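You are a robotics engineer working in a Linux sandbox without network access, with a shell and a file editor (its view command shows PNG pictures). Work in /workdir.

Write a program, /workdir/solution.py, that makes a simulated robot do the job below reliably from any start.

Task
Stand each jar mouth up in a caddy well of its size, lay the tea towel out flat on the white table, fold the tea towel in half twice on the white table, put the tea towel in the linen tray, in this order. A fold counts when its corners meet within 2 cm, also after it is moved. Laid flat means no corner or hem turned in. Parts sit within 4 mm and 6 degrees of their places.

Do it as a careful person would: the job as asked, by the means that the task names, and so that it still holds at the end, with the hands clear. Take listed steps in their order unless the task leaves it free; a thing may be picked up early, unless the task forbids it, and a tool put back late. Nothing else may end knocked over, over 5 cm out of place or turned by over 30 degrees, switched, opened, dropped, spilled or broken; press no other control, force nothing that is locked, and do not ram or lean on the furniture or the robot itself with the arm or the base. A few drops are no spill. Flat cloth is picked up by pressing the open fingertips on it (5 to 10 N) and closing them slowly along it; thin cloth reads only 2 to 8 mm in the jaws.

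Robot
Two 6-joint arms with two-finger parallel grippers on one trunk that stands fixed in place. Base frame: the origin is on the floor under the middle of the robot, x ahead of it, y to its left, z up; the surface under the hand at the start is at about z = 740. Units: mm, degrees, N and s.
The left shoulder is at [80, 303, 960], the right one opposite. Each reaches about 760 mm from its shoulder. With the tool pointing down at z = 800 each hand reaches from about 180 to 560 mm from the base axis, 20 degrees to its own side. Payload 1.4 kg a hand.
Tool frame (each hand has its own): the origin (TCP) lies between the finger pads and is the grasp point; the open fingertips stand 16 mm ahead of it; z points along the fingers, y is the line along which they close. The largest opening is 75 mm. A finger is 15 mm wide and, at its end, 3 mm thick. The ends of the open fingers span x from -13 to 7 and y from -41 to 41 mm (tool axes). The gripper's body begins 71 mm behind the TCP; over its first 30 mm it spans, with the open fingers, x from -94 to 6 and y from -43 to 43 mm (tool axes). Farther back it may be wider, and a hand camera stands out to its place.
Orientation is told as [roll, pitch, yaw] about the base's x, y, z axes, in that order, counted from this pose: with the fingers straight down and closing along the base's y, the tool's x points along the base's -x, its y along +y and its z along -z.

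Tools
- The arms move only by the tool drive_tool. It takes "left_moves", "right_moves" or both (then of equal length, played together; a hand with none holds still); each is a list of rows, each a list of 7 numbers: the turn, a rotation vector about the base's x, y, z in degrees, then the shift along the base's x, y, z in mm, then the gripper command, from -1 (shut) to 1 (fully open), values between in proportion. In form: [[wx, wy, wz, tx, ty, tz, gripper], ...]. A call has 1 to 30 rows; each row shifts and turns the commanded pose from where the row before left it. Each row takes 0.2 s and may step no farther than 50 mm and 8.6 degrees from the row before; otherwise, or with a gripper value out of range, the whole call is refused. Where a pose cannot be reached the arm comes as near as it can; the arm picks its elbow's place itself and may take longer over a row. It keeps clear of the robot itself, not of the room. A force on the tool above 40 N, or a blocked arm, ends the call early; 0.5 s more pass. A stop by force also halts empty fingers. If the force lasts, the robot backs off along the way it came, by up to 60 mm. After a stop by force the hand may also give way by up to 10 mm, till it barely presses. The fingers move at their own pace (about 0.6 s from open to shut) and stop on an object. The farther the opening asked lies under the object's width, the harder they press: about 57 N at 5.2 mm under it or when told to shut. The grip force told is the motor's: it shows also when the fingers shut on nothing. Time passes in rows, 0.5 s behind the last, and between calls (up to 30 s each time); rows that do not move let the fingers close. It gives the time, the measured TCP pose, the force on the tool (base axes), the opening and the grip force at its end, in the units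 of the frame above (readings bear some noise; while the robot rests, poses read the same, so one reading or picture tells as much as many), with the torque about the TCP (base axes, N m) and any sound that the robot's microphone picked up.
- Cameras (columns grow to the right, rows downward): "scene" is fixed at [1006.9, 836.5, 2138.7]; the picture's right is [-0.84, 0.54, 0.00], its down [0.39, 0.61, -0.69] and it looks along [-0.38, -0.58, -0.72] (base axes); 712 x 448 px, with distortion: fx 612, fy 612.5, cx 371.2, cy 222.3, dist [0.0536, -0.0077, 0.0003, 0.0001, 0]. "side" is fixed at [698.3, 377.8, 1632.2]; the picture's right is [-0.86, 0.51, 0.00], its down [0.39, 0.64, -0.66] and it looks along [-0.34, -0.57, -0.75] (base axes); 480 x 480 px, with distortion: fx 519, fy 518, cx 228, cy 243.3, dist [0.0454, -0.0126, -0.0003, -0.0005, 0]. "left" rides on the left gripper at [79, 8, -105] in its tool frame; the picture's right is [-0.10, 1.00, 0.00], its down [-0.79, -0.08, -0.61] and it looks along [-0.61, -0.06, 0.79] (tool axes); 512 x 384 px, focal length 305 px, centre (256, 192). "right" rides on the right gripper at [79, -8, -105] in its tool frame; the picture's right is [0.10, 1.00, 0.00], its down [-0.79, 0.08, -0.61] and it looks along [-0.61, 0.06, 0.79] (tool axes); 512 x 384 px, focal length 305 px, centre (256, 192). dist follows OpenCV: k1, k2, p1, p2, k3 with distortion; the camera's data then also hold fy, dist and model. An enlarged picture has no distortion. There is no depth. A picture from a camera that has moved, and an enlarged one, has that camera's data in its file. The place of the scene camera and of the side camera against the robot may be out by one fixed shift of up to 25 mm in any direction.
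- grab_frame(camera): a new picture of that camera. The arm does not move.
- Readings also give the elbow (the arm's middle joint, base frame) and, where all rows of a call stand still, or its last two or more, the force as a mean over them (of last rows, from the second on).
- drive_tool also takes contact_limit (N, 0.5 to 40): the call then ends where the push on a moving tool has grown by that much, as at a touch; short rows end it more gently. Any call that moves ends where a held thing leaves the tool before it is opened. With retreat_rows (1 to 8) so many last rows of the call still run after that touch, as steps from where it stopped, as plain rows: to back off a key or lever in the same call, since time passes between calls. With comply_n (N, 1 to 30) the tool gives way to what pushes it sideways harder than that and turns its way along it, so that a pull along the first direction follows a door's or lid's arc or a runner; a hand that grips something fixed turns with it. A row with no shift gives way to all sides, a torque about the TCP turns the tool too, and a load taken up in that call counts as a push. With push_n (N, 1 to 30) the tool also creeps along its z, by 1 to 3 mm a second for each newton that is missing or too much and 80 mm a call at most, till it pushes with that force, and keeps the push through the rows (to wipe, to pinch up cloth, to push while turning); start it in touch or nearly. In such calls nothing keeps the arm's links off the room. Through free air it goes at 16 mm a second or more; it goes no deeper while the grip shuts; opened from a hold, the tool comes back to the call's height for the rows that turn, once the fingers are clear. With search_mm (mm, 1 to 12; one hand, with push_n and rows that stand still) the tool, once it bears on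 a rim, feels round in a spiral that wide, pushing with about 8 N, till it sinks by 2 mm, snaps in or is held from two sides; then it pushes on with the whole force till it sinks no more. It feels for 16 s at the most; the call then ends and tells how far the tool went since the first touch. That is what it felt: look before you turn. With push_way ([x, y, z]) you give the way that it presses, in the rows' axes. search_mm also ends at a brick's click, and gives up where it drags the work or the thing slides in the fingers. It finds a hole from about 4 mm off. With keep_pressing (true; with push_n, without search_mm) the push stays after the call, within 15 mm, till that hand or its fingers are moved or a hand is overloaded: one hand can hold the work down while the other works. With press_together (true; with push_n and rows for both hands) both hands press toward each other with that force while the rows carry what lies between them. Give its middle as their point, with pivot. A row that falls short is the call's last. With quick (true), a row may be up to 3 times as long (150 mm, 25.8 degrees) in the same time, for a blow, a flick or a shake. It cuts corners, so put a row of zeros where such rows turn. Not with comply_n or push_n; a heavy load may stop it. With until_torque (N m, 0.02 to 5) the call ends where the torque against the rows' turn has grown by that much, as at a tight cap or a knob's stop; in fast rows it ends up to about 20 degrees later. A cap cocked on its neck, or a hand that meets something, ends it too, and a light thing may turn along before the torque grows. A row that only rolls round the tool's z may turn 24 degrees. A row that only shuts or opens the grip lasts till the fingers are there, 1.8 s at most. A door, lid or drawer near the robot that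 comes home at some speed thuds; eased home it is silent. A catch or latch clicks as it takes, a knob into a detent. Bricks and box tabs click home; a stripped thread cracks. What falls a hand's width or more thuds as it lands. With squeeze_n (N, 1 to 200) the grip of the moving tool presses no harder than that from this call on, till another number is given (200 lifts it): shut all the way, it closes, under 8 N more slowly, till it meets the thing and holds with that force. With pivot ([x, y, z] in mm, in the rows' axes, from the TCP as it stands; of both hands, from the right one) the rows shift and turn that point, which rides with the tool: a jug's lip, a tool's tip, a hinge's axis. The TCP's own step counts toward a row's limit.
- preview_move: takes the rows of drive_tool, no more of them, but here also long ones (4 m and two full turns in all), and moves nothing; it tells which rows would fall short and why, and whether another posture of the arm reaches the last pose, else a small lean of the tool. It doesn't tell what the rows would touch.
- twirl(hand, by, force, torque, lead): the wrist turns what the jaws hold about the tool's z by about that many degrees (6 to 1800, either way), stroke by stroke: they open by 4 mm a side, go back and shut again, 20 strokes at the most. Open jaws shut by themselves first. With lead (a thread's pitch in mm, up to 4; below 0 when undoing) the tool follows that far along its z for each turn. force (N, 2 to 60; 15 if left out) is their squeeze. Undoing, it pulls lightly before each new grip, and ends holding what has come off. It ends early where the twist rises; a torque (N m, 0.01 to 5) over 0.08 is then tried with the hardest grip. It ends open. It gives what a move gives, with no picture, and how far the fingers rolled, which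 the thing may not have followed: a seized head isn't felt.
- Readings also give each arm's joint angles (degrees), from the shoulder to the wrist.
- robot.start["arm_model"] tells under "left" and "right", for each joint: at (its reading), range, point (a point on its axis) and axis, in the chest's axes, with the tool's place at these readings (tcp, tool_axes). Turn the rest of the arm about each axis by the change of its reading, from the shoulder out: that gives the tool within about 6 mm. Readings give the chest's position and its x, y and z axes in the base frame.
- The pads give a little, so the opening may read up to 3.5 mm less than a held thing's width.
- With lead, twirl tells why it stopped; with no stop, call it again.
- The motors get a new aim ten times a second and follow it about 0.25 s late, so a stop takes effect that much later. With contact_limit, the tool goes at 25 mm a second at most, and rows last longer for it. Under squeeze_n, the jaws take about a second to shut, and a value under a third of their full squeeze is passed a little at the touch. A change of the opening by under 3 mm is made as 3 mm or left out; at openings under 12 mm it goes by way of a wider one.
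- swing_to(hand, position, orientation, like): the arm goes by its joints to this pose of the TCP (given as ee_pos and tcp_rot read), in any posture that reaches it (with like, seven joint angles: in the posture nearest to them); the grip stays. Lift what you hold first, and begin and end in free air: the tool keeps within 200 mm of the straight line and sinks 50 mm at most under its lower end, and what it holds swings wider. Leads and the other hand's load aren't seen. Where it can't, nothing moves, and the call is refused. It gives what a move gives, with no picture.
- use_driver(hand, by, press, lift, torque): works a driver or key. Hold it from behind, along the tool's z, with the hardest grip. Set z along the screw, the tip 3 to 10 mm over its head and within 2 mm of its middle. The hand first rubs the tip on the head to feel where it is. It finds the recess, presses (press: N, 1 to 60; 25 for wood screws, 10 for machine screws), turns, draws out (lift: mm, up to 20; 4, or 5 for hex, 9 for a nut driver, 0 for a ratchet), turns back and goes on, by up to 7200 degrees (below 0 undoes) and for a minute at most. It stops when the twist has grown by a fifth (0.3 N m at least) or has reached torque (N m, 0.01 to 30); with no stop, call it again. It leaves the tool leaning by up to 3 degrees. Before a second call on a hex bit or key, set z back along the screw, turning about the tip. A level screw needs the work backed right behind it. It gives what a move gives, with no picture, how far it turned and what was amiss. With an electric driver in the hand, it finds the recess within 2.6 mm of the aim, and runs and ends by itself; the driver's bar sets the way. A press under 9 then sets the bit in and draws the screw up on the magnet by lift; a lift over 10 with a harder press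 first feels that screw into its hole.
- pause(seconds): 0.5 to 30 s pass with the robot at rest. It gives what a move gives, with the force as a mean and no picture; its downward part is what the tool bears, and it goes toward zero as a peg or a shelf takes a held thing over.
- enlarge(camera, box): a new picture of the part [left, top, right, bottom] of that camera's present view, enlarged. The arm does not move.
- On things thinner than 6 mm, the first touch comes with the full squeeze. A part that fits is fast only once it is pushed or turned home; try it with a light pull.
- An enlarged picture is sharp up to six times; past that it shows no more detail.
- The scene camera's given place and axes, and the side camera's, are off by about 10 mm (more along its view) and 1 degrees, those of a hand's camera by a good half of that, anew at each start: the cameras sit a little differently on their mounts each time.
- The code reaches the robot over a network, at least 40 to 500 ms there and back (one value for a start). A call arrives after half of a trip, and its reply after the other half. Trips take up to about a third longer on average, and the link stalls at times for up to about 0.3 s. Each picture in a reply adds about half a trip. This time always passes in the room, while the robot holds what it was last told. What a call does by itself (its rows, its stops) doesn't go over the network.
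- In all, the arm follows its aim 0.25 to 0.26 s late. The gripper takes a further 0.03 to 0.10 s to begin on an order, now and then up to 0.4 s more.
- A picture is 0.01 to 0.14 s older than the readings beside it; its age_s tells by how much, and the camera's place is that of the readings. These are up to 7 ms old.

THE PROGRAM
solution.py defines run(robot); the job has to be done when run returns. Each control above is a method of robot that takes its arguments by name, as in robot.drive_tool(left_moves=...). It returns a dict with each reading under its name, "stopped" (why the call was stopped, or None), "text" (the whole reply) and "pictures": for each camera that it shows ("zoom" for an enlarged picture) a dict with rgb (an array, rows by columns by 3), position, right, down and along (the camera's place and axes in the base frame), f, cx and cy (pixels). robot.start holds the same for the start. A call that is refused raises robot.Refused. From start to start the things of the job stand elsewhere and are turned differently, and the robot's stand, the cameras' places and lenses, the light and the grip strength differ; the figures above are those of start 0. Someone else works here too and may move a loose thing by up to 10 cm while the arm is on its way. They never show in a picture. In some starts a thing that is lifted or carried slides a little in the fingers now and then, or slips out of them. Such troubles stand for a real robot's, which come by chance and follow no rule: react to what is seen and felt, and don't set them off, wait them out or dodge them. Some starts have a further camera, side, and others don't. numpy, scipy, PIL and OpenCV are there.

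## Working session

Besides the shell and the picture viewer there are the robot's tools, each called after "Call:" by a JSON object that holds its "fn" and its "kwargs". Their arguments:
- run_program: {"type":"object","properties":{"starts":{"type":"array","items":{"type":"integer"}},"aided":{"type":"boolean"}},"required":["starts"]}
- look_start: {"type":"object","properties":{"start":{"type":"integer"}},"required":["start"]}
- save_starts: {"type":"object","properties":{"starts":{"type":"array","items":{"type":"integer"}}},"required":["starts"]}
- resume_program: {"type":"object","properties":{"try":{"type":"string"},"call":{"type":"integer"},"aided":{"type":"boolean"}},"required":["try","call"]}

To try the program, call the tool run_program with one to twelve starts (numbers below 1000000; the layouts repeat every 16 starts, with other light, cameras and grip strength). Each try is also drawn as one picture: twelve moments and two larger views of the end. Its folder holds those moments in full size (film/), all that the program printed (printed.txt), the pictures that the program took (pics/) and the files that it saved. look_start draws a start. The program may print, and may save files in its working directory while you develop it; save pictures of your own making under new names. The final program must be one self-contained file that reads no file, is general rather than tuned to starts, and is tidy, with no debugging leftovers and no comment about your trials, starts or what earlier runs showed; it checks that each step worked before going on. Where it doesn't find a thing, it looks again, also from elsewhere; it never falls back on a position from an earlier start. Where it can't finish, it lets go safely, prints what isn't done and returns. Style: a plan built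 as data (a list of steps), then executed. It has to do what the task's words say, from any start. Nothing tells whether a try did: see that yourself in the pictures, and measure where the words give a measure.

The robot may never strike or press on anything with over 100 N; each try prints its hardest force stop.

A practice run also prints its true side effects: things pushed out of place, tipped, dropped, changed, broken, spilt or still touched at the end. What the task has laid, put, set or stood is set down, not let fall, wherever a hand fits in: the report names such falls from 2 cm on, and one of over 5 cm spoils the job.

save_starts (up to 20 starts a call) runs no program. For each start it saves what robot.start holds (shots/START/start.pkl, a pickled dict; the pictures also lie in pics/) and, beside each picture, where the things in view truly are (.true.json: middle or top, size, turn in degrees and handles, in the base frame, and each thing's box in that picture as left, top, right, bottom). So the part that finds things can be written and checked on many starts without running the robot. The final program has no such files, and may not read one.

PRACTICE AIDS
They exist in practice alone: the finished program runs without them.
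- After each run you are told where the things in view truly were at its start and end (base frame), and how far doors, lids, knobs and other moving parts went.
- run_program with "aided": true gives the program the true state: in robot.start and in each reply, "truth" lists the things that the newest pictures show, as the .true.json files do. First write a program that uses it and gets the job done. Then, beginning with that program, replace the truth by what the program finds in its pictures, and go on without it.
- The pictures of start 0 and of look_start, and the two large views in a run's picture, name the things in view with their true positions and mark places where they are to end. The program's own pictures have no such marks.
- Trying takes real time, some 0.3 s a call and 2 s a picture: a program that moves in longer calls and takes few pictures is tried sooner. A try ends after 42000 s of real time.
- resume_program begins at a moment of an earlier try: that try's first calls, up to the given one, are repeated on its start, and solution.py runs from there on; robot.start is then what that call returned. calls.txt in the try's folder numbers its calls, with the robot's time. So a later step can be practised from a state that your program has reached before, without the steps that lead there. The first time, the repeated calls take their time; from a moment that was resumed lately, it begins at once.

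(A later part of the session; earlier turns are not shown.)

```bash
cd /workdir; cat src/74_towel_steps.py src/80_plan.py
```

```text
# -------------------------------------------------------------- spreading, folding and putting away

GRIP_INWARD, SLIDE_LAG = 13.0, 7 * DEG
CREASE_ROLL, DRAG_COSTS, SPAN_COSTS = 10.0, {70: 0, 30: 10}, {433: 0, 330: 14}
TRUE_CORNER, ALIGNED, WIDEST_LEDGE, NOTCHED = 9.5, 9.5, 18.0, 20.0
PATIENCE, TIME_LIMIT = 4400.0, 5800.0
HOOK_ABOVE = np.array([25, 21, 18, 16, 15, 15, 14, 10, 7, 5, 5])
HOOK_AHEAD = np.array([13, 13, 10, 8, 8, 8, 8, 10, 14, 18, 18])
HOOK_TILT = np.array([0, 2, 16, 26, 26, 26, 26, 26, 20, 14, 12]) * DEG
HOOK_ROLL = np.array([0, 0, 18, 45, 65, 65, 65, 67, 73, 82, 85]) * DEG


def reach_cost(room, arm, points):
    """Roughly how awkward it is for a hand to work at some points."""
    radius = norm((points - arm.base)[..., :2])
    free = [room.free_space(at_height(points, z)) - needed for z, needed in ((TABLE_Z + 50, 25), (TRUNK_BOTTOM + 25, 35))]
    return 3 * np.exp(-np.min([*free, (625 - radius) / 3, (radius - 190) / 2], axis=0).clip(min=-200) / 15)


def working_cost(room, arms, points):
    """Roughly how awkward it is for one or two hands to work at their points at the same time."""
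    cost = sum(reach_cost(room, arm, spots) for arm, spots in zip(arms, points))
    if len(arms) == 2:
        forearms = ([(spots + share * (arm.base - spots))[..., :2] for share in (0, 0.22, 0.45)]
                    for arm, spots in zip(arms, points))
        cost += 3 * np.exp((140 - np.min([norm(a - b) for a, b in itertools.product(*forearms)], axis=0)) / 35)
        line, middle = points[0] - points[1], (points[0] + points[1]) / 2
        best_line = np.pi / 2 - 0.7 * bearing(middle)
        cost += (wrap(bearing(line) - best_line, np.pi) * 600 / (norm(line) + 1)) ** 2
    return cost


def hook_cost(arm, point, inward):
    """How awkward it is for a hand to lie on its side at a point, with its fingers pointing `inward`."""
    spoke = (point - arm.base)[..., :2]
    beyond = np.minimum(abs(norm(spoke) - 455) - 160, 200)
    return (wrap(arm.side * (bearing(spoke) - bearing(inward)) - 66 * DEG) / (12 * DEG)) ** 2 + 4 * np.exp(beyond / 25)


def far_cost(arm, point, line, reach):
    """How awkward it is to pinch along a line beyond `reach`, where the hand has to lean, which it can only across that line."""
    spoke = at_height(point - arm.base, 0.0)
    return 3 * np.exp(np.minimum(norm(spoke) - reach - 100 * norm(np.cross(unit(spoke), unit(line))), 200) / 25)


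def crowding_cost(gaps):
    """How awkward it is for the towel to lie with such gaps between its outline and all else."""
    return 3 * np.exp((12.0 - gaps.min(axis=-1).astype(float)) / 15)


def best_places(room, outline, facing, cost_of, count=5):
    """Poses (cost, middle, axes) for a shape on the table: clear of all else, and little turned.

    The outline is given in the shape's own axes, which now have the heading `facing`. `cost_of`
    is handed a function that places such points in all poses, and gives the further cost of each.
    """
    middles, axes = table_points(room.table, 20), turn_about(2, np.arange(0, 360, 10) * DEG)
    middles = middles[room.open_table(middles) > 70]

    def placed(points):
        return middles[:, None, None] + at_height(points, 0.0) @ np.swapaxes(axes, 1, 2)

    grid = Grid(room.table.middle, 800, 5)
    gaps = sample(np.float32(room.open_table(at_height(grid.points, TABLE_Z))), grid.to_cells(placed(outline)), -300)
    costs = crowding_cost(gaps) + 1.5 * wrap(bearing(axes[..., 0]) - facing) ** 2 + cost_of(placed)
    costs[room.caddy.outside(placed(outline)).min(axis=-1) < -8] = np.inf
    for _ in range(count):
        if not np.isfinite(costs).any():
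            return
        spot, turn = np.unravel_index(costs.argmin(), costs.shape)
        yield costs[spot, turn], middles[spot], axes[turn]
        costs[np.outer(norm(middles - middles[spot]) < 50, axes[:, :, 0] @ axes[turn, :, 0] > 0.9)] = np.inf


def laying_track(start, end, way, hang, kind):
    """Lifts cloth that hangs this far clear of the table, halts there, then trails it down taut along `way`."""
    heights = [hang + 20, hang - 6, *kind.drop + (hang - kind.drop) * np.array([0.78, 0.45, 0.04, 0])]
    descent = end - np.outer([1, 0.94, 0.6, 0.32, 0.1, 0], (hang + kind.drag) * way) + np.outer(heights, UP)
    rise = np.array([[0, 0], [0.02, 0.12], [0.22, 0.45], [0.58, 0.8], [1, 1]])
    return np.vstack([start + (descent[0] - start) * rise[:, [0, 0, 1]], descent])


def round_shoulder(arm, track):
    """The track with its rise bent round an arm's shoulder, and the angle by which the arm swivels."""
    ends, track = at_height(track[[0, TOP]] - arm.base, 0.0), track.copy()
    swivels, radii = (np.interp([0.28, 0.62], (0, 1), values) for values in (bearing(ends), norm(ends)))
    track[2:TOP] = at_height(arm.base + heading(swivels) * np.maximum(radii, 390)[:, None], track[2:TOP, 2] + 30)
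    return track, np.diff(bearing(ends))[0]


def laying_pulls(arms, kind, grips, outwards, along, track, way, span=None):
    """The pulls that take a held line along a track and turn it across `way`, and a cost for crossed arms and wide turns."""
    track, swivel = round_shoulder(arms[0], track) if len(arms) == 1 else (track, 0.0)
    places, turn = (grips - grips.mean(axis=0)) @ along, swivel + wrap(bearing(left_of(way)) - bearing(along) - swivel)
    parted = places * span / np.ptp(places) if span else places
    turns, is_past_top = np.interp(np.arange(len(track)), [1, TOP], [0, turn]), np.arange(len(track)) > TOP
    line = heading(bearing(along) + turns)
    pulls = [Pull(arm, kind, track + line * np.where(is_past_top, late, early)[:, None], bearing(outward) + turns,
                  (12 if span else 28) * way + 6 * np.sign(late) * line[-1] + 11 * UP)
             for arm, outward, early, late in zip(arms, outwards, places, parted)]
    twisting = np.exp((abs(turn) - 100 * DEG) / (5 * DEG)) * (len(arms) == 2)
    return pulls, np.exp(5 * (line @ unit(arms[0].base - arms[-1].base)).max()) + twisting


def lays(station, grips, outwards, along, size, kind, span=None, hook=None):
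    """Ways to pinch the towel at some points, lift it and lay it on the table with the held line leading.

    The cloth comes to lie left of that line, which runs `along`, and is expected to have this size,
    along the line and across it. With a `span`, two hands pull it taut and part by that much at most.
    `hook` is the number of the hand that lies on its side, if one does.
    """
    room, front, options = station.room, size[1] / 2, []
    hang = np.hypot(size[1], size[0] / 2 * (len(grips) == 1)) - (18 if kind is MIDDLE_PINCH else GRIP_INWARD)
    outline = rectangle_outline((front + kind.drag / 2, size[0] / 2), 0, 40, None, 0).points - [0.2 * kind.drag, 0, 0]

    def cost_of(arms, placed):
        sides = np.linspace(-0.5, 0.5, len(arms)) * (span or np.ptp(grips @ along))
        stops = [placed([(x, y) for x in (front, -front, front - hang - kind.drag)]) for y in sides]
        cost, ends = working_cost(room, arms, stops).sum(axis=-1), placed([(front - 15, 0), (15 - front, 0)])
        if hook is not None:
            cost += hook_cost(arms[hook], stops[hook], stops[1 - hook] - stops[hook]).mean(axis=-1)
        elif kind is not MIDDLE_PINCH and (size[0] > size[1] or len(arms) == 1):
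            cost += working_cost(room, station.arms, [ends, ends[..., ::-1, :]]).min(axis=-1)
        return cost

    for arms in itertools.permutations(station.arms, len(grips)):
        if hook is not None and arms[hook].side * (grips[hook] - grips[1 - hook])[1] < 0:
            continue
        for placing, middle, axes in best_places(room, outline, bearing(along) - np.pi / 2, partial(cost_of, arms)):
            way = axes[:, 0]
            track = laying_track(grips.mean(axis=0), middle + (front - 18) * way, way, hang, kind)
            pulls, crossing = laying_pulls(arms, kind, grips, outwards, along, track, way, span)
            options.append(Option(working_cost(room, arms, grips) + placing + crossing, pulls))
    return options


def corner_grip(towel, corners, end, along, inward, depth):
    """Where and towards which side to pinch the end from which a hem runs `along`, and the true corner there, if any."""
    for corner in corners:
        hems = corner.hems[np.argsort(corner.hems @ -along)]
        if norm(corner.corner - end) < 30 and hems[0] @ along > 0.85:
            return at_height(corner.corner + [depth, GRIP_INWARD] @ hems, TABLE_Z), -hems[0], replace(corner, half=48)
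    x, y = np.array([along, inward]) @ (towel.points - end).T
    across = y[(abs(x - depth) < 8) & (y > -25)].min(initial=25) + GRIP_INWARD
    return end + across * inward + along * (x[(abs(y - across) < 6) & (x > -25)].min(initial=25) + depth), -along, None


def hem_spreads(station, towel, corners, hem, kind):
    """Ways to hang the towel from the ends of a straight stretch of its outline, and to lay it down.

    Unless it shows which side of the towel that is, there is room for either.
    """
    along = unit(hem.end - hem.start)
    grips, outwards, marks = zip(*(corner_grip(towel, corners, end, way * along, left_of(along), kind.depth)
                                   for end, way in ((hem.start, 1), (hem.end, -1))))
    is_long = norm(hem.end - hem.start) > TOWEL_WIDTH + 15
    is_short = not is_long and ((towel.outline - hem.start) @ left_of(along)).max() > TOWEL_WIDTH + 35
    size = np.where([is_short, is_long], TOWEL_WIDTH, TOWEL_LENGTH)
    options = lays(station, np.array(grips), outwards, unit(grips[1] - grips[0]), size, kind, size[0] - 2 * kind.depth + 30)
    for option in options:
        for pull, mark in zip(option.pulls, marks):
            pull.mark = mark
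    return options


def tip_spreads(station, towel, tips):
    """Ways to stretch the towel between two of its tips or, by one tip, to bring it within reach of both hands."""
    kind, outwards = replace(TOP_LAYER_PINCH, strictness=0.5), np.array([towel.outward(tip, 70) for tip in tips])
    grips = tips - kind.depth * outwards
    if len(tips) == 1:
        return lays(station, grips, outwards, left_of(outwards[0]), (TOWEL_WIDTH / 2, TOWEL_LENGTH), kind)
    return [Option(option.cost + penalty, option.pulls, Spreading) for order in ([0, 1], [1, 0]) for span, penalty in SPAN_COSTS.items()
            for option in lays(station, grips[order], outwards[order], unit(grips[order[1]] - grips[order[0]]),
                               (span + 5, TOWEL_WIDTH), kind, span)]


def spreads(station, towel, kind, true_corners, shunned, wanted):
    """Lists of ways to open the towel, the most promising first. They take it at the `wanted` points and not at the `shunned` ones."""
    def count(points, ends):
        return sum((norm(points - end) < 75).sum() for end in ends)

    def cost(hem):
        ends = hem.start, hem.end
        return hem.flaw / 8 - 25 * hem.alignment + 8 * min(count(shunned, [end]) for end in ends) - 12 * count(wanted, ends)

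    hems = [hem for hem in towel.hems() if hem.alignment > 0.3 and 160 < norm(hem.end - hem.start) < 1.05 * TOWEL_LENGTH]
    yield [Option(option.cost + cost(hem) + penalty, option.pulls, Spreading) for hem in hems for drag, penalty in DRAG_COSTS.items()
           for option in hem_spreads(station, towel, true_corners, hem, replace(kind, drag=drag))]
    pairs = sorted(itertools.combinations(towel.tips(), 2), key=lambda pair: -norm(pair[0] - pair[1]))
    for tips in [pair for pair in pairs if not all(count(shunned, [tip]) for tip in pair)][:3] + [[tip] for tip in towel.tips()]:
        yield tip_spreads(station, towel, np.array(tips))


def middle_lines(corners):
    """The shorter middle line of an oblong, either way round: its ends, its direction and the size of the half."""
    sides = side_lengths(corners)
    for side in np.argsort(sides)[:2]:
        first, second, third, fourth = np.roll(corners, -side, axis=0)
        ends = np.array([first + fourth, second + third]) / 2
        yield ends, unit(ends[1] - ends[0]), (sides[side], sides[side - 1] / 2)


def halvings(station, oblong):
    """Ways to halve the flat towel: lifted by its middle line and pulled taut, it hangs and lies down folded."""
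    options = []
    for ends, along, size in middle_lines(oblong.corners):
        inwards, across = np.array([along, -along]), left_of(along)
        for option in lays(station, ends + 18 * inwards, [across] * 2, along, size, MIDDLE_PINCH, size[0] - 14):
            for pull, end, inward in zip(option.pulls, ends, inwards):
                pull.mark = Patch(at_height(end - 5 * CHECK * across, CLOTH_Z), np.array([across, inward]), oblong.pale, (5 * CHECK, 26))
            options.append(option)
    return options


def hook_pull(pull, pinch):
    """A pull made over for a hook. The crease forms ahead of it, and the other hand has cloth gathered in its jaws."""
    line = unit(at_height(pull.track - pinch.track, 0.0))
    ahead = left_of(line) * np.sign(left_of(line[-1]) @ pull.sweep)
    track = pull.track + np.outer(HOOK_ABOVE, UP) + HOOK_AHEAD[:, None] * ahead
    track[:2, 2] = TABLE_Z + np.array([27, 35])
    sense = np.sign(left_of(line[-1]) @ ahead[-1])
    return Pull(pull.arm, HOOK, track, np.unwrap(bearing(line)), 45 * line[-1] + 14 * UP, tilt=HOOK_TILT, roll=-sense * HOOK_ROLL)


def hooking_pulls(hook, helper):
    """The pulls that bring a hook to the start of its own, from the corner that its mark counts from."""
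    corner, (along, inward) = at_height(hook.mark.corner, TABLE_Z), hook.mark.hems
    axes, entry = np.array([along, inward, UP]), (corner - hook.track[0]) @ along + 70
    plough = [*[(entry, -80, 30)] * 2, (entry, -72, 3), (entry, 10, 3), (0.6 * entry, 6, 2), (0, 0, 0), (0, 0, 0)]
    peel = [(15, 52, 0), (15, 48, 12), *[(23, 30, 55)] * 3, (21, 32, 45), (15, 42, PEEL.drop)]
    outward = np.full(len(peel), bearing(-inward))
    return [Pull(hook.arm, HOOK, hook.track[0] + plough @ axes, outward, 0 * UP, flips=hook.flips),
            Pull(helper, PEEL, corner + peel @ axes, outward, (-10, -8, 12) @ axes, replace(hook.mark, spot=(26, 26)))]


def doublings(station, oblong):
    """Ways to fold the halved towel again by its middle line, laying it away from the robot with the hook's camera behind."""
    ends, along, size = max(middle_lines(oblong.corners), key=lambda line: -left_of(line[1])[0])
    order, near, options, hooking = np.argsort(ends @ oblong.creases[0]), left_of(along), [], None
    edge, inward = ends[order[0]], unit(ends[order[1]] - ends[order[0]])
    mark = Patch(at_height(edge + 4 * CHECK * near, CLOTH_Z + 3), np.array([-near, inward]), oblong.pale, (4 * CHECK, 26))
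    grips = ends + np.outer(np.array([HOOK.depth, 42])[order] * [1, -1], along) + CREASE_ROLL * near
    for drag, penalty in ((CREASE_PINCH.drag, 0), (70, 8)):
        for option in lays(station, grips, [near] * 2, along, size, replace(CREASE_PINCH, drag=drag), size[0] - 48, order[0]):
            pinch = replace(option.pulls[order[1]], mark=replace(mark, spot=(4 * CHECK, 140)))
< truncated lines 246-265 >
....room.tray, oblong.creases[-1]
    edge = at_height(oblong.middle + oblong.half[0] * front, station.room.floor(oblong.middle))
    way = tray.axes[:, 1] * np.sign(tray.axes[:, 1] @ (tray.middle - oblong.middle + 100 * front))
    start, end = edge - SCOOP.depth * front, at_height(tray.middle, TRAY_FLOOR) + (oblong.half[0] - 22) * way
    curve = CubicHermiteSpline([0, 1], [start, end], norm(end - start) * np.array([front, way]))
    shares = [0, 0.07, 0.15, 0.3, 0.47, 0.64, 0.79, 0.91, 1]
    track = curve(shares) + np.outer([19, 24, 38, 47, 47, 46, 40, 30, SCOOP.drop], UP)
    headings, tilts = np.unwrap(bearing(curve(shares, 1))), np.array([0, 0, 0, -3, -8, -14, -20, -26, -30]) * DEG
    return [Option(reach_cost(station.room, arm, track).max(), [Pull(arm, SCOOP, track, headings, 8 * way + 14 * UP, tilt=tilts)], Towing)
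            for arm in station.arms if np.ptp(headings) < 50 * DEG]


def halving_cost(station, placed):
    """How awkward it is to halve the flat towel."""
    spots = [placed([(x, 0)]) for x in (TOWEL_WIDTH / 2 - 20, 20 - TOWEL_WIDTH / 2)]
    return 2 * np.min([working_cost(station.room, arms, spots).sum(axis=-1) for arms in itertools.permutations(station.arms)], axis=0)


def towing_cost(station, placed):
    """How crooked the way into the tray is for the folded towel."""
    tray, middle, edge = station.room.tray, placed([(0, 0)])[..., 0, :], placed([(TOWEL_WIDTH / 4, 0)])[..., 0, :]
    onward = bearing(tray.middle - edge)
    return 25 * (wrap(onward - bearing(edge - middle)) ** 2 + wrap(onward - bearing(tray.axes[:, 1]), np.pi) ** 2)


def doubling_cost(offset, station, placed):
    """How awkward it is to fold the halved towel, whose upper layer lies off by `offset` along its own y.

    The fold shifts that layer towards the robot at the far corner, so it had best lie off the other way.
    """
    costs = []
    for hook, helper in itertools.permutations(station.arms):
        spots = [(-70, 0), (55, 0), (55, 100), (-45, 140), (-110, 70), (-200, 80), (-200, -40), (-290, 80), (-290, -40)]
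        edge, crease, beside, peel, entry, *hand = np.moveaxis(placed(spots * np.array([1, -hook.side])), -2, 0)
        inward, room_for_hand = crease - edge, station.room.free_space(at_height(hand, TABLE_Z + 75)).min(axis=0)
        costs.append(sum(hook_cost(hook, point, inward) / 2 for point in (edge, entry))
                     + far_cost(helper, crease, beside - crease, 545) + far_cost(helper, peel, inward, 510)
                     + sum(reach_cost(station.room, helper, point) for point in (crease, peel)) + 3 * np.exp((30 - room_for_hand) / 20))
    return np.min(costs, axis=0) + 1.2 * (abs(offset) + np.diff(placed([(0, offset), (0, 0)]), axis=-2)[..., 0, 0])


def resting_pulls(station, oblong, middles, turns):
    """Pulls that move the towel along with some middles and turns.

    One hand does it for four layers, which turn less than it does. A single layer is kept taut by its diagonal.
    """
    facing, half = bearing(oblong.axes[:, 0]), oblong.half - 25
    if len(oblong.creases) == 2:
        yield from ([Pull(arm, WIDE_TOUCH, middles, facing + np.pi / 2 + 1.15 * turns, 10 * UP)] for arm in station.arms)
        return
    for angle in np.arange(0, 360, 15) * DEG if len(oblong.creases) else bearing(square([-1, 1]) * half).ravel():
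        radius, headings = (half / (abs(heading(angle)[:2]) + 1e-6)).min(), facing + angle + turns
        spokes = heading(headings) * (radius + (5 + 4 * len(oblong.creases)) * np.sign(np.arange(len(turns))))[:, None]
        yield [Pull(arm, RESTING_TOUCH, track, (headings + headings.mean() + np.pi) / 2, 10 * UP)
               for arm, track in zip(station.arms, [middles + spokes, middles - spokes])]


def better_places(station, oblong, ways, cost_of, gain):
    """Up to two poses (cost, middle, axes) in which the towel lies better for one of the `ways`, by `gain` at least."""
    def haul_cost(moved):
        haul = best_haul(station, sorted(ways(station, moved))[:8], enough=2)
        return haul.cost / 2 if haul else np.inf

    def placed(points):
        return oblong.middle + at_height(points, 0.0) @ oblong.axes.T

    outline, places, present = rectangle_outline(oblong.half, 0, 40, None, 0).points, [], haul_cost(oblong)
    limit = cost_of(station, placed) + min(crowding_cost(station.room.open_table(placed(outline))), 10) + present - gain
    for cost, *pose in best_places(station.room, outline, bearing(oblong.axes[:, 0]), partial(cost_of, station), 30):
        if cost + min(present, 10) > limit or len(places) == 2:
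            break
        cost += haul_cost(oblong.moved(*pose))
        places += [(cost, *pose)] * int(cost < limit)
    return places


def slides(station, oblong, places, part):
    """Ways to slide and turn the towel to one of some places, or a part of the way there."""
    room, options, shares = station.room, [], np.linspace(0, 1, 6)
    middle, facing, outline = oblong.middle, bearing(oblong.axes[:, 0]), rectangle_outline(oblong.half, 0, 40, None, 0).points
    for placing, goal, goal_axes in places:
        turn = np.clip(part * wrap(bearing(goal_axes[:, 0]) - facing), -95 * DEG, 95 * DEG)
        turns, middles = shares * (turn + np.clip(turn, -SLIDE_LAG, SLIDE_LAG)), middle + np.outer(part * shares, goal - middle)
        swept = middles[:, None] + outline @ np.swapaxes(turn_about(2, facing + turns), 1, 2)
        placing += 3 * np.exp(-room.open_table(swept).min() / 10)
        for pulls in resting_pulls(station, oblong, middles, turns):
            arms, tracks = [pull.arm for pull in pulls], [pull.track for pull in pulls]
            crossing = np.exp(-5 * unit(tracks[0] - tracks[-1])[:, 1].min())
            options.append(Option(placing + crossing + working_cost(room, arms, tracks).max(), pulls, Slide))
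    return sorted(options)[:40]


@dataclass
class Shape:
    """The creases of an oblong, its least and greatest short and long sides, and how ragged it may be."""
    creases: int
    least: tuple
    most: tuple
    raggedness: float

    def excess(self, towel):
        """By how much an outline exceeds these limits."""
        return max((self.least - towel.sides).max(), (towel.sides - self.most).max(), towel.raggedness - self.raggedness)


FLAT = Shape(0, (296, 374), (325, 404), 17)
HALVED = Shape(1, (175, 295), (205, 328), 20)
QUARTERED = Shape(2, (125, 165), (168, 206), 24)


class TowelWork:
    """The steps with the towel. After each haul it is looked at anew; its `ways` are kept as an Oblong wants them."""

    def __init__(self, station):
        self.station, self.held, self.ways = station, np.zeros((0, 3)), np.zeros((1, 3))
        self.top_corners, self.offset, self.faults = [], 0.0, {}

    @cached_property
    def towel(self):
        return see_towel(self.station, self.station.room.towel)

    @property
    def oblong(self):
        return Oblong(self.towel.corners, self.ways)

    @property
    def leeway(self):
        """How far a corner may be out beyond what is asked. It grows when there is little time left to begin anew."""
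        return np.interp(self.station.rig.time / PATIENCE, (0.4, 0.75, 1), (0, 10, 40))

    def will_do(self, fault, excess):
        """Whether a corner that is out by this much is put up with; if it is out at all, the fault is noted."""
        self.faults[fault] = excess > 0
        return excess < self.leeway

    def has_shape(self, shape, slack=18):
        return len(self.ways) == shape.creases + 1 and shape.excess(self.towel) < slack + self.leeway / 2

    def corners(self):
        """The corners that can be pinched as they lie, and the places at which the towel is best taken up."""
        found = single_corners(self.station, self.towel) if self.has_shape(FLAT, 12) else []
        places = [corner.corner for corner, flaw in found if flaw >= TRUE_CORNER] + [corner.corner for corner in self.top_corners]
        return [corner for corner, flaw in found if flaw < TRUE_CORNER] + self.top_corners, np.reshape(places, (-1, 3))

    def lies_flat(self):
        if not self.has_shape(FLAT, 0):
            return False
        corners, flaws = zip(*single_corners(self.station, self.towel))
        self.ways = unit(sum(corner.pale / (2 + flaw) for corner, flaw in zip(corners, flaws)))[None]
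        return self.will_do("it did not lie quite flat", 2 * max(max(flaws) - TRUE_CORNER, FLAT.excess(self.towel)))

    def haul(self, choices):
        """Carries out the best haul from the first list of ways that has a feasible one; returns it if it goes through."""
        station, towel = self.station, self.towel
        if station.rig.time > TIME_LIMIT:
            raise Trouble("the time is up")
        haul = next(filter(None, (best_haul(station, options) for options in choices)), None)
        del self.towel
        self.top_corners = []
        if not haul:
            raise Trouble("the tea towel is out of reach")
        repeats = min((norm(self.held - pull.track[0]) < 75).sum() for pull in haul.pulls.values())
        self.held, station.room.towel = np.zeros((0, 3)), table_points(station.room.table)[:, :2]
        try:
            haul.run(towel)
        except Trouble:
            station.let_go()
            return None
        tracks = [pull.track[min(TOP + 2, len(pull.track) - 2):] for pull in haul.pulls.values()]
        self.held = at_height([track[-1] for track in tracks] * (repeats + 1), TABLE_Z)
        self.ways = self.ways @ turn_about(2, -haul.turn)
        laid = surroundings(np.linspace(tracks[0], tracks[-1], 6), 70)[:, :2]
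        station.room.towel = towel.footprint if isinstance(haul, Nudge) else laid
        return haul

    def haul_in_place(self, ways, cost_of, patience):
        """Carries out one of the `ways`, or else a slide, if the towel lies awkwardly for them."""
        station, oblong = self.station, self.oblong
        self.ways, slide = oblong.ways, partial(slides, station, oblong, better_places(station, oblong, ways, cost_of, 3.0 * 1.8 ** patience))
        return self.haul(choice() for choice in (partial(slide, 1), partial(slide, 0.5), partial(ways, station, oblong)))

    def fold(self, ways, cost_of, patience):
        haul = self.haul_in_place(ways, cost_of, patience)
        if haul and not isinstance(haul, Slide):
            self.ways = np.vstack([self.ways, haul.lay])
        return haul

    def align(self, shape):
        """Nudges the top layer of the folded towel till it covers those under it, as long as that helps."""
        station, totals = self.station, []
        while self.has_shape(shape):
            corners = [see_corner(station, patch) for patch in self.oblong.loose_corners(station.room.floor(self.oblong.middle))]
            self.top_corners, ledges = [corner.top_layer for corner in corners], [ledge for corner in corners for ledge in corner.ledges()]
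            widest, notch = max(ledges, key=lambda ledge: ledge.width), max(corner.notch for corner in corners)
            totals.append(sum(ledge.width for ledge in ledges))
            options, is_helping = nudges(station, widest, 2 ** shape.creases), totals[-1] < min(totals[:-2], default=np.inf) - 3
            if widest.width > ALIGNED and notch < NOTCHED and is_helping and best_haul(station, options):
                self.haul([options])
            elif self.will_do("its corners may be over 2 cm apart", max(widest.width - WIDEST_LEDGE, notch - NOTCHED, 2 * shape.excess(self.towel))):
                self.offset = np.clip(sum(ledge.width * ledge.top.hems[0] for ledge in ledges) @ self.oblong.axes[:, 1], -12, 12)
                return
            else:
                break
        raise Trouble("the corners of the folded tea towel do not meet")

    def spread(self):
        """A towel that lies in a heap with a straight outline is taken by its top layer every other time."""
        self.ways, is_peeling = self.ways[:1], False
        while not self.lies_flat():
            true_corners, wanted = self.corners()
            is_peeling = not is_peeling and self.towel.area < 0.62 * TOWEL_AREA and self.towel.raggedness < 30
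            self.haul(spreads(self.station, self.towel, TOP_LAYER_PINCH if is_peeling else CORNER_PINCH, true_corners, self.held, wanted))

    def halve(self):
        for attempt in range(5):
            if self.has_shape(FLAT, 2):
                self.fold(halvings, halving_cost, attempt)
        self.align(HALVED)

    def quarter(self):
        for attempt in range(6):
            if self.has_shape(HALVED) and not self.fold(doublings, partial(doubling_cost, self.offset), attempt):
                self.align(HALVED)
        self.align(QUARTERED)

    def stow(self):
        station, room = self.station, self.station.room
        for attempt in range(9):
            locate_tray(station, station.overlook(station.arms, room.tray.middle + square_steps(240, 60)))
            if not self.has_shape(QUARTERED):
                raise Trouble("the folds have come apart")
            if room.tray.outside(self.towel.outline).max() < 0:
                self.align(QUARTERED)
                return
            self.haul_in_place(towings, towing_cost, attempt)
        raise Trouble("the tea towel does not lie within the tray")

    def confirm(self):
        if any(self.faults.values()):
            raise Trouble(", and ".join(fault for fault, is_there in self.faults.items() if is_there))


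# ---------------------------------------------------------------------------------------- the plan

@dataclass
class Step:
    """A part of the job. If it fails and has tries left, the work goes on `back` steps before it."""
    aim: str
    action: Callable
    tries: int = 1
    back: int = 0


def make_plan(station):
    towel = TowelWork(station)
    return [
        Step("find the things on the table", partial(survey, station), tries=3),
        Step("stand the jars in the caddy", partial(stand_jars, station)),
        Step("lay the tea towel out flat", towel.spread, tries=8),
        Step("fold the tea towel in half", towel.halve, tries=20, back=1),
        Step("fold the tea towel in half again", towel.quarter, tries=20, back=2),
        Step("put the tea towel in the linen tray", towel.stow, tries=20, back=3),
        Step("have the tea towel as neat as is asked", towel.confirm),
        Step("take the hands clear", station.park, tries=2),
    ]


def run(robot):
    station = Station(robot)
    plan, done = make_plan(station), 0
    while done < len(plan):
        step = plan[done]
        try:
            step.action()
            done += 1
        except (Trouble, ValueError, IndexError, cv2.error) as trouble:
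            step.tries -= 1
            with suppress(Trouble):
                station.let_go()
                station.park()
            if not step.tries or station.rig.time > TIME_LIMIT:
                print(f"Not done: {'; '.join(step.aim for step in plan[done:-1] or plan[-1:])} ({trouble}).")
                return
            done -= step.back
```

```bash
cd /workdir; cat src/72_towel_haul.py
```

```text
# ------------------------------------------------------------------------------- hauling the towel

HOVER, NEAR, LOOSE_HOLD = 70.0, 20.0, 20.0
HAND_ANGLES = [np.arange(-75, 76, 15) * DEG, np.arange(-70, 91, 10) * DEG, np.arange(-60, 61, 15) * DEG]
SUBSTEPS, TOP = 6, 4


@dataclass
class Pinch:
    """How the fingers take up cloth and put it down.

    They come down this far open, with their middle `lead` outward of the point at which they meet,
    which lies `depth` inside the cloth. They press with `force`, the outer finger lower by the angle
    `cant`, and stay open by `bulk` at least when they have caught enough. `strictness` tells how much
    the direction in which they close matters, `firmness` how much their slant does and `within` how
    much the place does. They draw the cloth over the table by `drag` and let go at the height `drop`,
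    opening as far as at first or to `parting`.
    """
    opening: float
    lead: float
    strictness: float
    within: float
    drop: float
    depth: float = 35.0
    drag: float = 70.0
    force: float = 4.0
    bulk: float = 1.4
    cant: float = 0.0
    firmness: float = 1.0
    parting: float | None = None


CORNER_PINCH = Pinch(opening=54, lead=27, strictness=3, within=6, drop=28, cant=2.5 * DEG)
TOP_LAYER_PINCH = Pinch(opening=42, lead=0, strictness=3, within=4, drop=25)
MIDDLE_PINCH = Pinch(opening=48, lead=0, strictness=6, within=2.5, drop=13, drag=120, force=7)
PEEL = Pinch(opening=64, lead=32, strictness=6, within=3, drop=18, force=6, bulk=1, cant=3.2 * DEG, firmness=5)
CREASE_PINCH = Pinch(opening=72, lead=0, strictness=12, within=2.5, drop=10, drag=140, force=8, cant=-3 * DEG)
HOOK = Pinch(opening=46, lead=0, strictness=12, within=1.5, drop=14, depth=28, force=2, cant=58 * DEG, firmness=15, parting=14)
RESTING_TOUCH = Pinch(opening=14, lead=0, strictness=0.1, within=15, drop=0, force=2)
WIDE_TOUCH = Pinch(opening=70, lead=0, strictness=30, within=8, drop=0, force=5, firmness=30)
NUDGE = Pinch(opening=44, lead=0, strictness=40, within=2.5, drop=0, force=12, firmness=30, parting=20)
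SCOOP = replace(HOOK, opening=40, lead=40, within=5, drop=16, depth=34, parting=22)


@dataclass
class Pull:
    """What one hand does with the towel.

    The fingers meet at the first point of the track, let go at its last point and then move on by
    `sweep`. `outward` is the heading of the line of the fingers that is wanted at each point, and
    `flips` are the ways round that the hand may be. By `mark` its camera checks the first point.
    """
    arm: Arm
    kind: Pinch
    track: np.ndarray
    outward: np.ndarray
    sweep: np.ndarray
    mark: Patch | None = None
    flips: tuple = (0.0, np.pi)
    tilt: np.ndarray | float = 0.0
    roll: np.ndarray | float = 0.0

    def attitude(self, outward, tilt, roll, flip, twist, lean, cant):
        wanted = turn_about(2, outward + np.pi / 2 + twist) @ turn_about(0, self.kind.cant + tilt) @ turn_about(2, flip + roll)
        return wanted @ turn_about(0, cant) @ attitude(0, lean)


def cheapest_sequence(costs, axes, weight):
    """The cheapest way through one grid of costs after the other; steps cost their square.

    It never moves along the first axis. Returns the cost and the values of the axes on the way.
    """
    totals = [costs[0]]
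    for cost in costs[1:]:
        total = totals[-1]
        for index, axis in enumerate(axes[1:], 1):
            steps = weight * (axis[:, None] - axis) ** 2
            total = np.moveaxis((np.moveaxis(total, index, -1)[..., None] + steps).min(axis=-2), -1, index)
        totals.append(total + cost)
    grid = np.stack(np.meshgrid(*axes, indexing="ij"), axis=-1).reshape(-1, len(axes))
    way = [grid[totals[-1].argmin()]]
    for total in totals[-2::-1]:
        steps = np.where(grid[:, 0] == way[0][0], weight * norm(grid - way[0]) ** 2, np.inf)
        way.insert(0, grid[(total.ravel() + steps).argmin()])
    return totals[-1].min(), np.array(way)


class Haul:
    """One or two hands pinch the towel, take it along their tracks and let go of it.

    A hand's path has a station every SUBSTEPS: over the first point of its track, at each point,
    at the end of the sweep and over that.
    """

    def __init__(self, station, *pulls):
        self.station, self.rig, self.room = station, station.rig, station.room
        self.pulls, self.arms = {pull.arm: pull for pull in pulls}, [pull.arm for pull in pulls]
        self.paths, self.cost, costs = {}, np.inf, {}
        if len(pulls) == 2 and self.room.free_space(np.linspace(*(pull.track[TOP:] for pull in pulls), 15)).min() < 5:
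            return
        for pull in pulls * len(pulls):
            costs[pull.arm], self.paths[pull.arm] = self.steer(pull)
            self.cost = sum(costs.values())
            if self.cost > 1e3 or len(self.paths) == len(pulls) and self.mutual_gap > 20:
                return
        self.cost += 1e3 * (self.mutual_gap < 8)

    def gap(self, arm, joints, other, index):
        return gap_between(arm, joints, other, self.paths[other][index], [self.pulls[a].kind.opening for a in (arm, other)])

    @property
    def mutual_gap(self):
        arm, other = self.arms[0], self.arms[-1]
        return np.inf if arm is other else self.gap(arm, self.paths[arm], other, slice(None)).min()

    def steer(self, pull):
        """The cost and the joint path of the best attitudes of a hand along its track."""
        arm, other, kind = pull.arm, self.rig.other(pull.arm), pull.kind
        spot, beyond = pull.track[0] + kind.lead * heading(pull.outward[0]), pull.track[-1] + pull.sweep
        tips = np.vstack([spot + HOVER * UP, spot, pull.track[1:], beyond, beyond + HOVER * UP])
        wanted = np.pad(np.column_stack(np.broadcast_arrays(pull.outward, pull.tilt, pull.roll)), ((1, 2), (0, 0)), mode="edge")
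        axes, costs = [np.array(pull.flips), *HAND_ANGLES], []
        flip, twist, lean, cant = np.meshgrid(*axes, indexing="ij")
        for index, tip in enumerate(tips):
            joints = arm.reach_tip(tip, pull.attitude(*wanted[index], flip, twist, lean, cant))
            margin = 6 + 2 * arm.slack(joints) / DEG
            usable = (margin > 6) & ((index != 1) | (cant == 0))
            for opening in np.linspace(kind.opening, 0, 4 if index == 1 else 1):
                margin[usable] = np.minimum(margin[usable], self.room.clearance(arm, joints[usable], opening) - 4)
            usable &= margin > 0
            if not usable.any():
                return np.inf, None
            if other in self.paths:
                gaps = self.gap(arm, joints[usable], other, index * SUBSTEPS)
                margin[usable] = np.minimum(margin[usable], np.maximum(gaps - 14, (gaps - 14) / 6))
            posture = kind.strictness * twist ** 2 + kind.firmness * (cant ** 2 + 0.3 * lean ** 2)
            posture *= 3 if index in (1, len(tips) - 3) else 0.3
            costs.append(np.where(usable, 3 * np.exp(-np.maximum(margin, -20) / 7) + posture, 1e4))
        cost, angles = cheapest_sequence(costs, axes, 2.0)
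        stations = np.arange(len(tips)) * SUBSTEPS
        steps = resample(np.column_stack([tips, wanted, angles]), stations, np.arange(stations[-1] + 1))
        path = arm.reach_tip(steps[:, :3], pull.attitude(*steps[:, 3:].T))
        is_sound = (arm.slack(path).min() > -2.5 * DEG and abs(np.diff(path, axis=0)).max() < 20 * DEG
                    and self.room.clearance(arm, path, kind.opening).min() > 2)
        return cost + 1e3 * (not is_sound), path

    def posture(self, arm, station, shift=0.0):
        """An arm's posture at a station of its path, with the hand shifted."""
        return arm.shift_tip(self.paths[arm][station * SUBSTEPS - (station < 0)], shift)

    @property
    def turn(self):
        """The angle by which the haul turns the towel."""
        one, *others = self.pulls.values()
        headings = bearing(one.track - others[0].track) if others else one.outward
        return headings[-1] - headings[0]

    @property
    def lay(self):
        """The way in which the haul lays the towel down."""
        track = self.pulls[self.arms[-1]].track
        return unit(at_height(track[-1] - track[-3], 0.0))

    def hover(self, arms):
        for arm in arms:
            arm.opening = self.pulls[arm].kind.opening
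            self.station.travel(arm, self.paths[arm][0], rest=2)

    def sight(self, arm):
        """How far the cloth lies beside where a hand expects it, as far as its camera can tell."""
        mark = self.pulls[arm].mark
        if not mark:
            return np.zeros(3)
        view = self.station.look(self.station.cameras[arm.name])
        findings = [replace(mark, corner=mark.corner + rise * UP).locate(view) for rise in range(-9, 10, 3)]
        match, shift = max(findings, key=lambda finding: finding[0])
        return shift * (match > 0.6)

    def shift(self, arm, shift, first=0):
        self.paths[arm][first:] = arm.shift_tip(self.paths[arm][first:], shift)

    def approach(self, towel):
        station = self.station
        station.park(*[arm for arm in station.arms if arm not in self.arms] or self.arms[1:])
        self.hover(self.arms)
        if any(map(towel.has_moved, station.watch(surroundings(towel.outline, 60)))):
            raise Trouble("the tea towel has been moved")
        for arm in self.arms:
            self.shift(arm, self.sight(arm))

    def press(self, arms, force):
        """Presses open fingertips on their spots; those that come down beside them try again."""
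        shifts = {arm: np.zeros(3) for arm in arms}
        for attempt in range(4):
            self.rig.follow({arm: straight(arm, arm.joints, self.posture(arm, 1, shift + NEAR * UP))
                             for arm, shift in shifts.items()}, speed=0.4, rest=0)
            self.rig.follow({arm: [self.posture(arm, 1, shift - 3 * UP)] for arm, shift in shifts.items()},
                            speed=0.15, press=force, rest=2)
            misses = {arm: at_height(arm.tip - arm.tip_at(self.posture(arm, 1)), 0.0) for arm in shifts}
            shifts = {arm: shifts[arm] - 0.8 * miss for arm, miss in misses.items()
                      if norm(miss) > self.pulls[arm].kind.within + attempt}
            if not shifts:
                return

    def shut(self, aims, opening=0.0):
        """Closes jaws at some aims, going on when the gathering cloth is taken for a slip."""
        for _ in range(3):
            with suppress(Slip):
                self.rig.send({arm: [aim] * 2 for arm, aim in aims.items()}, [opening] * 2)
                return

    def clamp(self, arm, posture, share):
        """Shuts a hand that lies on its side, lowering it by a share of its opening towards the lower finger."""
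        across = arm.pose[1][:, 1]
        with suppress(Slip):
            self.rig.follow({arm: [arm.shift_tip(posture, -share * arm.opening * np.sign(across[2]) * across)]}, speed=0.15, opening=4.0)
        self.shut({arm: arm.aim})

    def check_hold(self, arm):
        if arm.width < self.pulls[arm].kind.bulk:
            raise Trouble("the finger does not get under the towel")

    def ramp(self, arm, opening):
        """Moves the jaws slowly, and the hand not at all."""
        with suppress(Slip):
            self.rig.send({arm: [arm.aim] * 4}, np.linspace(arm.opening, opening, 5)[1:])

    def lift(self, arms, height):
        with suppress(Slip):
            self.rig.follow({arm: [arm.shift_tip(arm.joints, height * UP)] for arm in arms}, rest=2)

    def gather(self, arms, kind):
        """Closes pressed fingers slowly along the cloth, keeping up the push."""
        aims = {}
        for arm in arms:
            tool = arm.pose[1]
            line = at_height(tool[:, 1], 0.0) * (tool[:, 1] @ heading(self.pulls[arm].outward[0]))
            canted = arm.reach_tip(arm.tip, tilted(0.6 * kind.cant * line) @ tool)
            aims[arm] = arm.aim + np.outer(np.linspace(0.3, 1, 5), arm.shift_tip(canted, -kind.lead * line) - arm.joints)
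        with suppress(Slip):
            self.rig.send(aims, np.linspace(kind.opening, LOOSE_HOLD, 5))
        for opening in (LOOSE_HOLD, 0.0):
            self.shut({arm: aim[-1] for arm, aim in aims.items()}, opening)

    def pinch(self, arms):
        """Takes up the cloth, trying again and harder where the fingers catch too little."""
        kind = self.pulls[arms[0]].kind
        for attempt in range(4):
            self.press(arms, kind.force + 1.5 * attempt)
            self.gather(arms, kind)
            self.lift(arms, 10)
            arms = [arm for arm in arms if arm.width < kind.bulk]
            if not arms:
                return
            self.rig.follow({arm: [self.posture(arm, 1, NEAR * UP)] for arm in arms}, speed=0.3)
            self.rig.set_jaws(dict.fromkeys(arms, kind.opening))
        raise Trouble("the fingers do not catch the towel")

    def advance(self, first, last, speed=0.6):
        """Follows a part of the paths; cloth that slips from one hand in the air is still laid down by the other."""
        parts = {arm: path[first:last + 1] for arm, path in self.paths.items()}
        try:
            self.rig.follow(parts, speed, rest=2)
        except Slip:
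            reached = first + sum(norm(part - arm.joints) for arm, part in parts.items()).argmin()
            if reached < 2.5 * SUBSTEPS:
                raise
            self.advance(reached, last, speed)

    def span(self, index):
        return norm(np.subtract(*(arm.tip_at(path[index]) for arm, path in self.paths.items())))

    def stretch(self, first, last):
        """Parts the hands along their paths till the cloth holds them back, and keeps them that far apart."""
        one, two = self.arms
        steps = int(np.clip(np.ceil((self.span(last) - self.span(first)) / 25), 1, last - first))
        for index in np.linspace(first, last, steps + 1)[1:].round().astype(int):
            self.advance(index, index, speed=0.3)
            if self.span(index) - norm(one.tip - two.tip) > 22:
                break
        inward = unit(two.tip - one.tip) * max(self.span(last) - norm(one.tip - two.tip), 0) / 2
        self.shift(one, inward, last)
        self.shift(two, -inward, last)

    def carry(self):
        first, top = 2 * SUBSTEPS, (TOP + 1) * SUBSTEPS
        if len(self.arms) == 2:
            self.advance(first, top)
            first = top + SUBSTEPS
            self.stretch(top, first)
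        self.advance(first, -2 * SUBSTEPS - 1)
        self.rig.settle({arm: self.posture(arm, -2) for arm in self.arms}, within=6, tries=1)

    def release(self, arms):
        self.rig.set_jaws({arm: self.pulls[arm].kind.parting or self.pulls[arm].kind.opening for arm in arms})
        self.rig.follow({arm: self.paths[arm][-2 * SUBSTEPS:] for arm in arms}, speed=0.35)

    def rise(self, arms):
        """Takes the fingertips straight up off the cloth."""
        with suppress(Slip):
            self.rig.follow({arm: arm.shift_tip(np.tile(arm.joints, (3, 1)), np.outer([15, 40, HOVER], UP)) for arm in arms}, speed=0.4)

    def run(self, towel):
        self.approach(towel)
        self.pinch(self.arms)
        self.carry()
        self.release(self.arms)


class Spreading(Haul):
    """How far the hands can part shows only in the air, so the lay is planned anew there."""

    def refitted(self, pull, last):
        """A pull along the hand's present path, but lower by as much as the towel hangs shorter than was planned.

        It does so from a long hem, and from fingers that have tipped it upward.
        """
        arm, track, top, floor = pull.arm, pull.track.copy(), pull.track[TOP, 2], pull.track[-1, 2]
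        at_first, now = arm.forward(self.paths[arm][[SUBSTEPS, last]])[1]
        shortfall = 55 * max((now @ at_first.T @ turn_about(2, -self.turn) @ -self.lay)[2], 0)
        if self.span(last) + 2 * pull.kind.depth > (TOWEL_WIDTH + TOWEL_LENGTH) / 2:
            shortfall += top - TABLE_Z - TOWEL_WIDTH
        track[TOP + 1:] = arm.tip_at(self.paths[arm][last:-2 * SUBSTEPS:SUBSTEPS])
        track[TOP + 1:, 2] -= (track[TOP + 1:, 2] - floor) * shortfall / (top - floor)
        return replace(pull, track=track)

    def stretch(self, first, last):
        parted = {arm: path.copy() for arm, path in self.paths.items()}
        super().stretch(first, last)
        anew = Haul(self.station, *(self.refitted(pull, last) for pull in self.pulls.values()))
        if anew.cost < 1e3 and all(abs(path[last] - arm.joints).max() < 60 * DEG for arm, path in anew.paths.items()):
            self.paths = anew.paths
        elif self.mutual_gap < 8:
            self.paths = parted
            self.rig.set_jaws({self.arms[0]: CORNER_PINCH.opening})


class Hooking(Haul):
    """The second hand lifts a corner of the towel, so that the first can put a finger under all layers,
    run it along the edge and shut on it there."""

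    def run(self, towel):
        hook, helper = self.arms
        self.approach(towel)
        self.pinch([helper])
        for first, last, speed in ((2, 3, 0.4), (3, 6, 0.2)):
            self.advance(first * SUBSTEPS, last * SUBSTEPS, speed)
            self.rig.settle({hook: self.posture(hook, last)}, within=HOOK.within, tries=3)
        self.clamp(hook, self.posture(hook, 6), 0.3)
        self.rig.follow({helper: self.paths[helper][6 * SUBSTEPS:-2 * SUBSTEPS]}, speed=0.3)
        self.rig.settle({helper: self.posture(helper, -2)}, within=3, tries=2)
        self.release([helper])
        self.check_hold(hook)


class Doubling(Haul):
    """Lifts the halved towel by its middle line. A pinch at its open side would shift the layers,
    so the first hand hooks it there; the second then pinches the crease."""

    def __init__(self, station, hook, pinch, hooking):
        super().__init__(station, hook, pinch)
        self.hooking, self.cost = hooking, self.cost + hooking.cost

    def gather(self, arms, kind):
        """The stiff crease is pushed up into an arch, and that is gripped clear of the table."""
        (arm,) = arms
        self.ramp(arm, kind.opening / 2)
        raised = arm.shift_tip(arm.joints, 10 * UP)
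        with suppress(Slip):
            self.rig.follow({arm: [(arm.joints + raised) / 2]})
            self.rig.settle({arm: raised}, within=3, tries=3)
        self.shut({arm: arm.aim})

    def run(self, towel):
        hook, helper = self.arms
        self.station.park(helper)
        self.hover([hook])
        self.hooking.shift(hook, self.sight(hook))
        self.hooking.run(towel)
        self.hover([helper])
        self.shift(helper, self.sight(helper))
        self.pinch([helper])
        self.carry()
        self.release([hook])
        self.release([helper])


class Towing(Haul):
    """One hand that lies on its side draws the folded towel by its second crease."""

    def run(self, towel):
        (arm,) = self.arms
        self.approach(towel)
        self.press([arm], SCOOP.force)
        inward = -heading(self.pulls[arm].outward[0])
        self.rig.follow({arm: [self.posture(arm, 1, way * inward) for way in (8, 16, 24)]}, speed=0.12, press=SCOOP.force, rest=2, sliding=True)
        self.clamp(arm, arm.shift_tip(arm.joints, 25 * inward), 0.45)
        self.check_hold(arm)
        self.advance(2 * SUBSTEPS, -2 * SUBSTEPS - 1, speed=0.4)
        self.rig.settle({arm: self.posture(arm, -2)}, within=4, tries=2)
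        self.release([arm])


class Slide(Haul):
    """Fingertips that rest on the towel move all its layers over the table together."""

    def run(self, towel):
        force = self.pulls[self.arms[0]].kind.force
        self.approach(towel)
        self.press(self.arms, force)
        self.rig.follow({arm: path[SUBSTEPS:-2 * SUBSTEPS] for arm, path in self.paths.items()},
                        speed=0.4, press=force, rest=2, sliding=True)
        self.rise(self.arms)


class Nudge(Haul):
    """One finger pins the layers that stick out, while the other draws the uppermost one towards it."""

    def run(self, towel):
        (arm,) = self.arms
        self.approach(towel)
        self.press([arm], NUDGE.force)
        self.ramp(arm, NUDGE.parting)
        self.rise([arm])


@dataclass
class Option:
    """A haul that is not worked out yet, with a rough cost."""
    cost: float
    pulls: list
    make: Callable = Haul

    def __lt__(self, other):
        return self.cost < other.cost


def best_haul(station, options, enough=5):
    """The best of the first few options that the arms can carry out."""
    found = []
    for option in sorted(options):
        haul = option.make(station, *option.pulls)
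        if haul.cost < 1e3:
            found.append((option.cost + haul.cost, haul))
        if len(found) == enough:
            break
    return min(found, key=lambda pair: pair[0], default=(0, None))[1]
```

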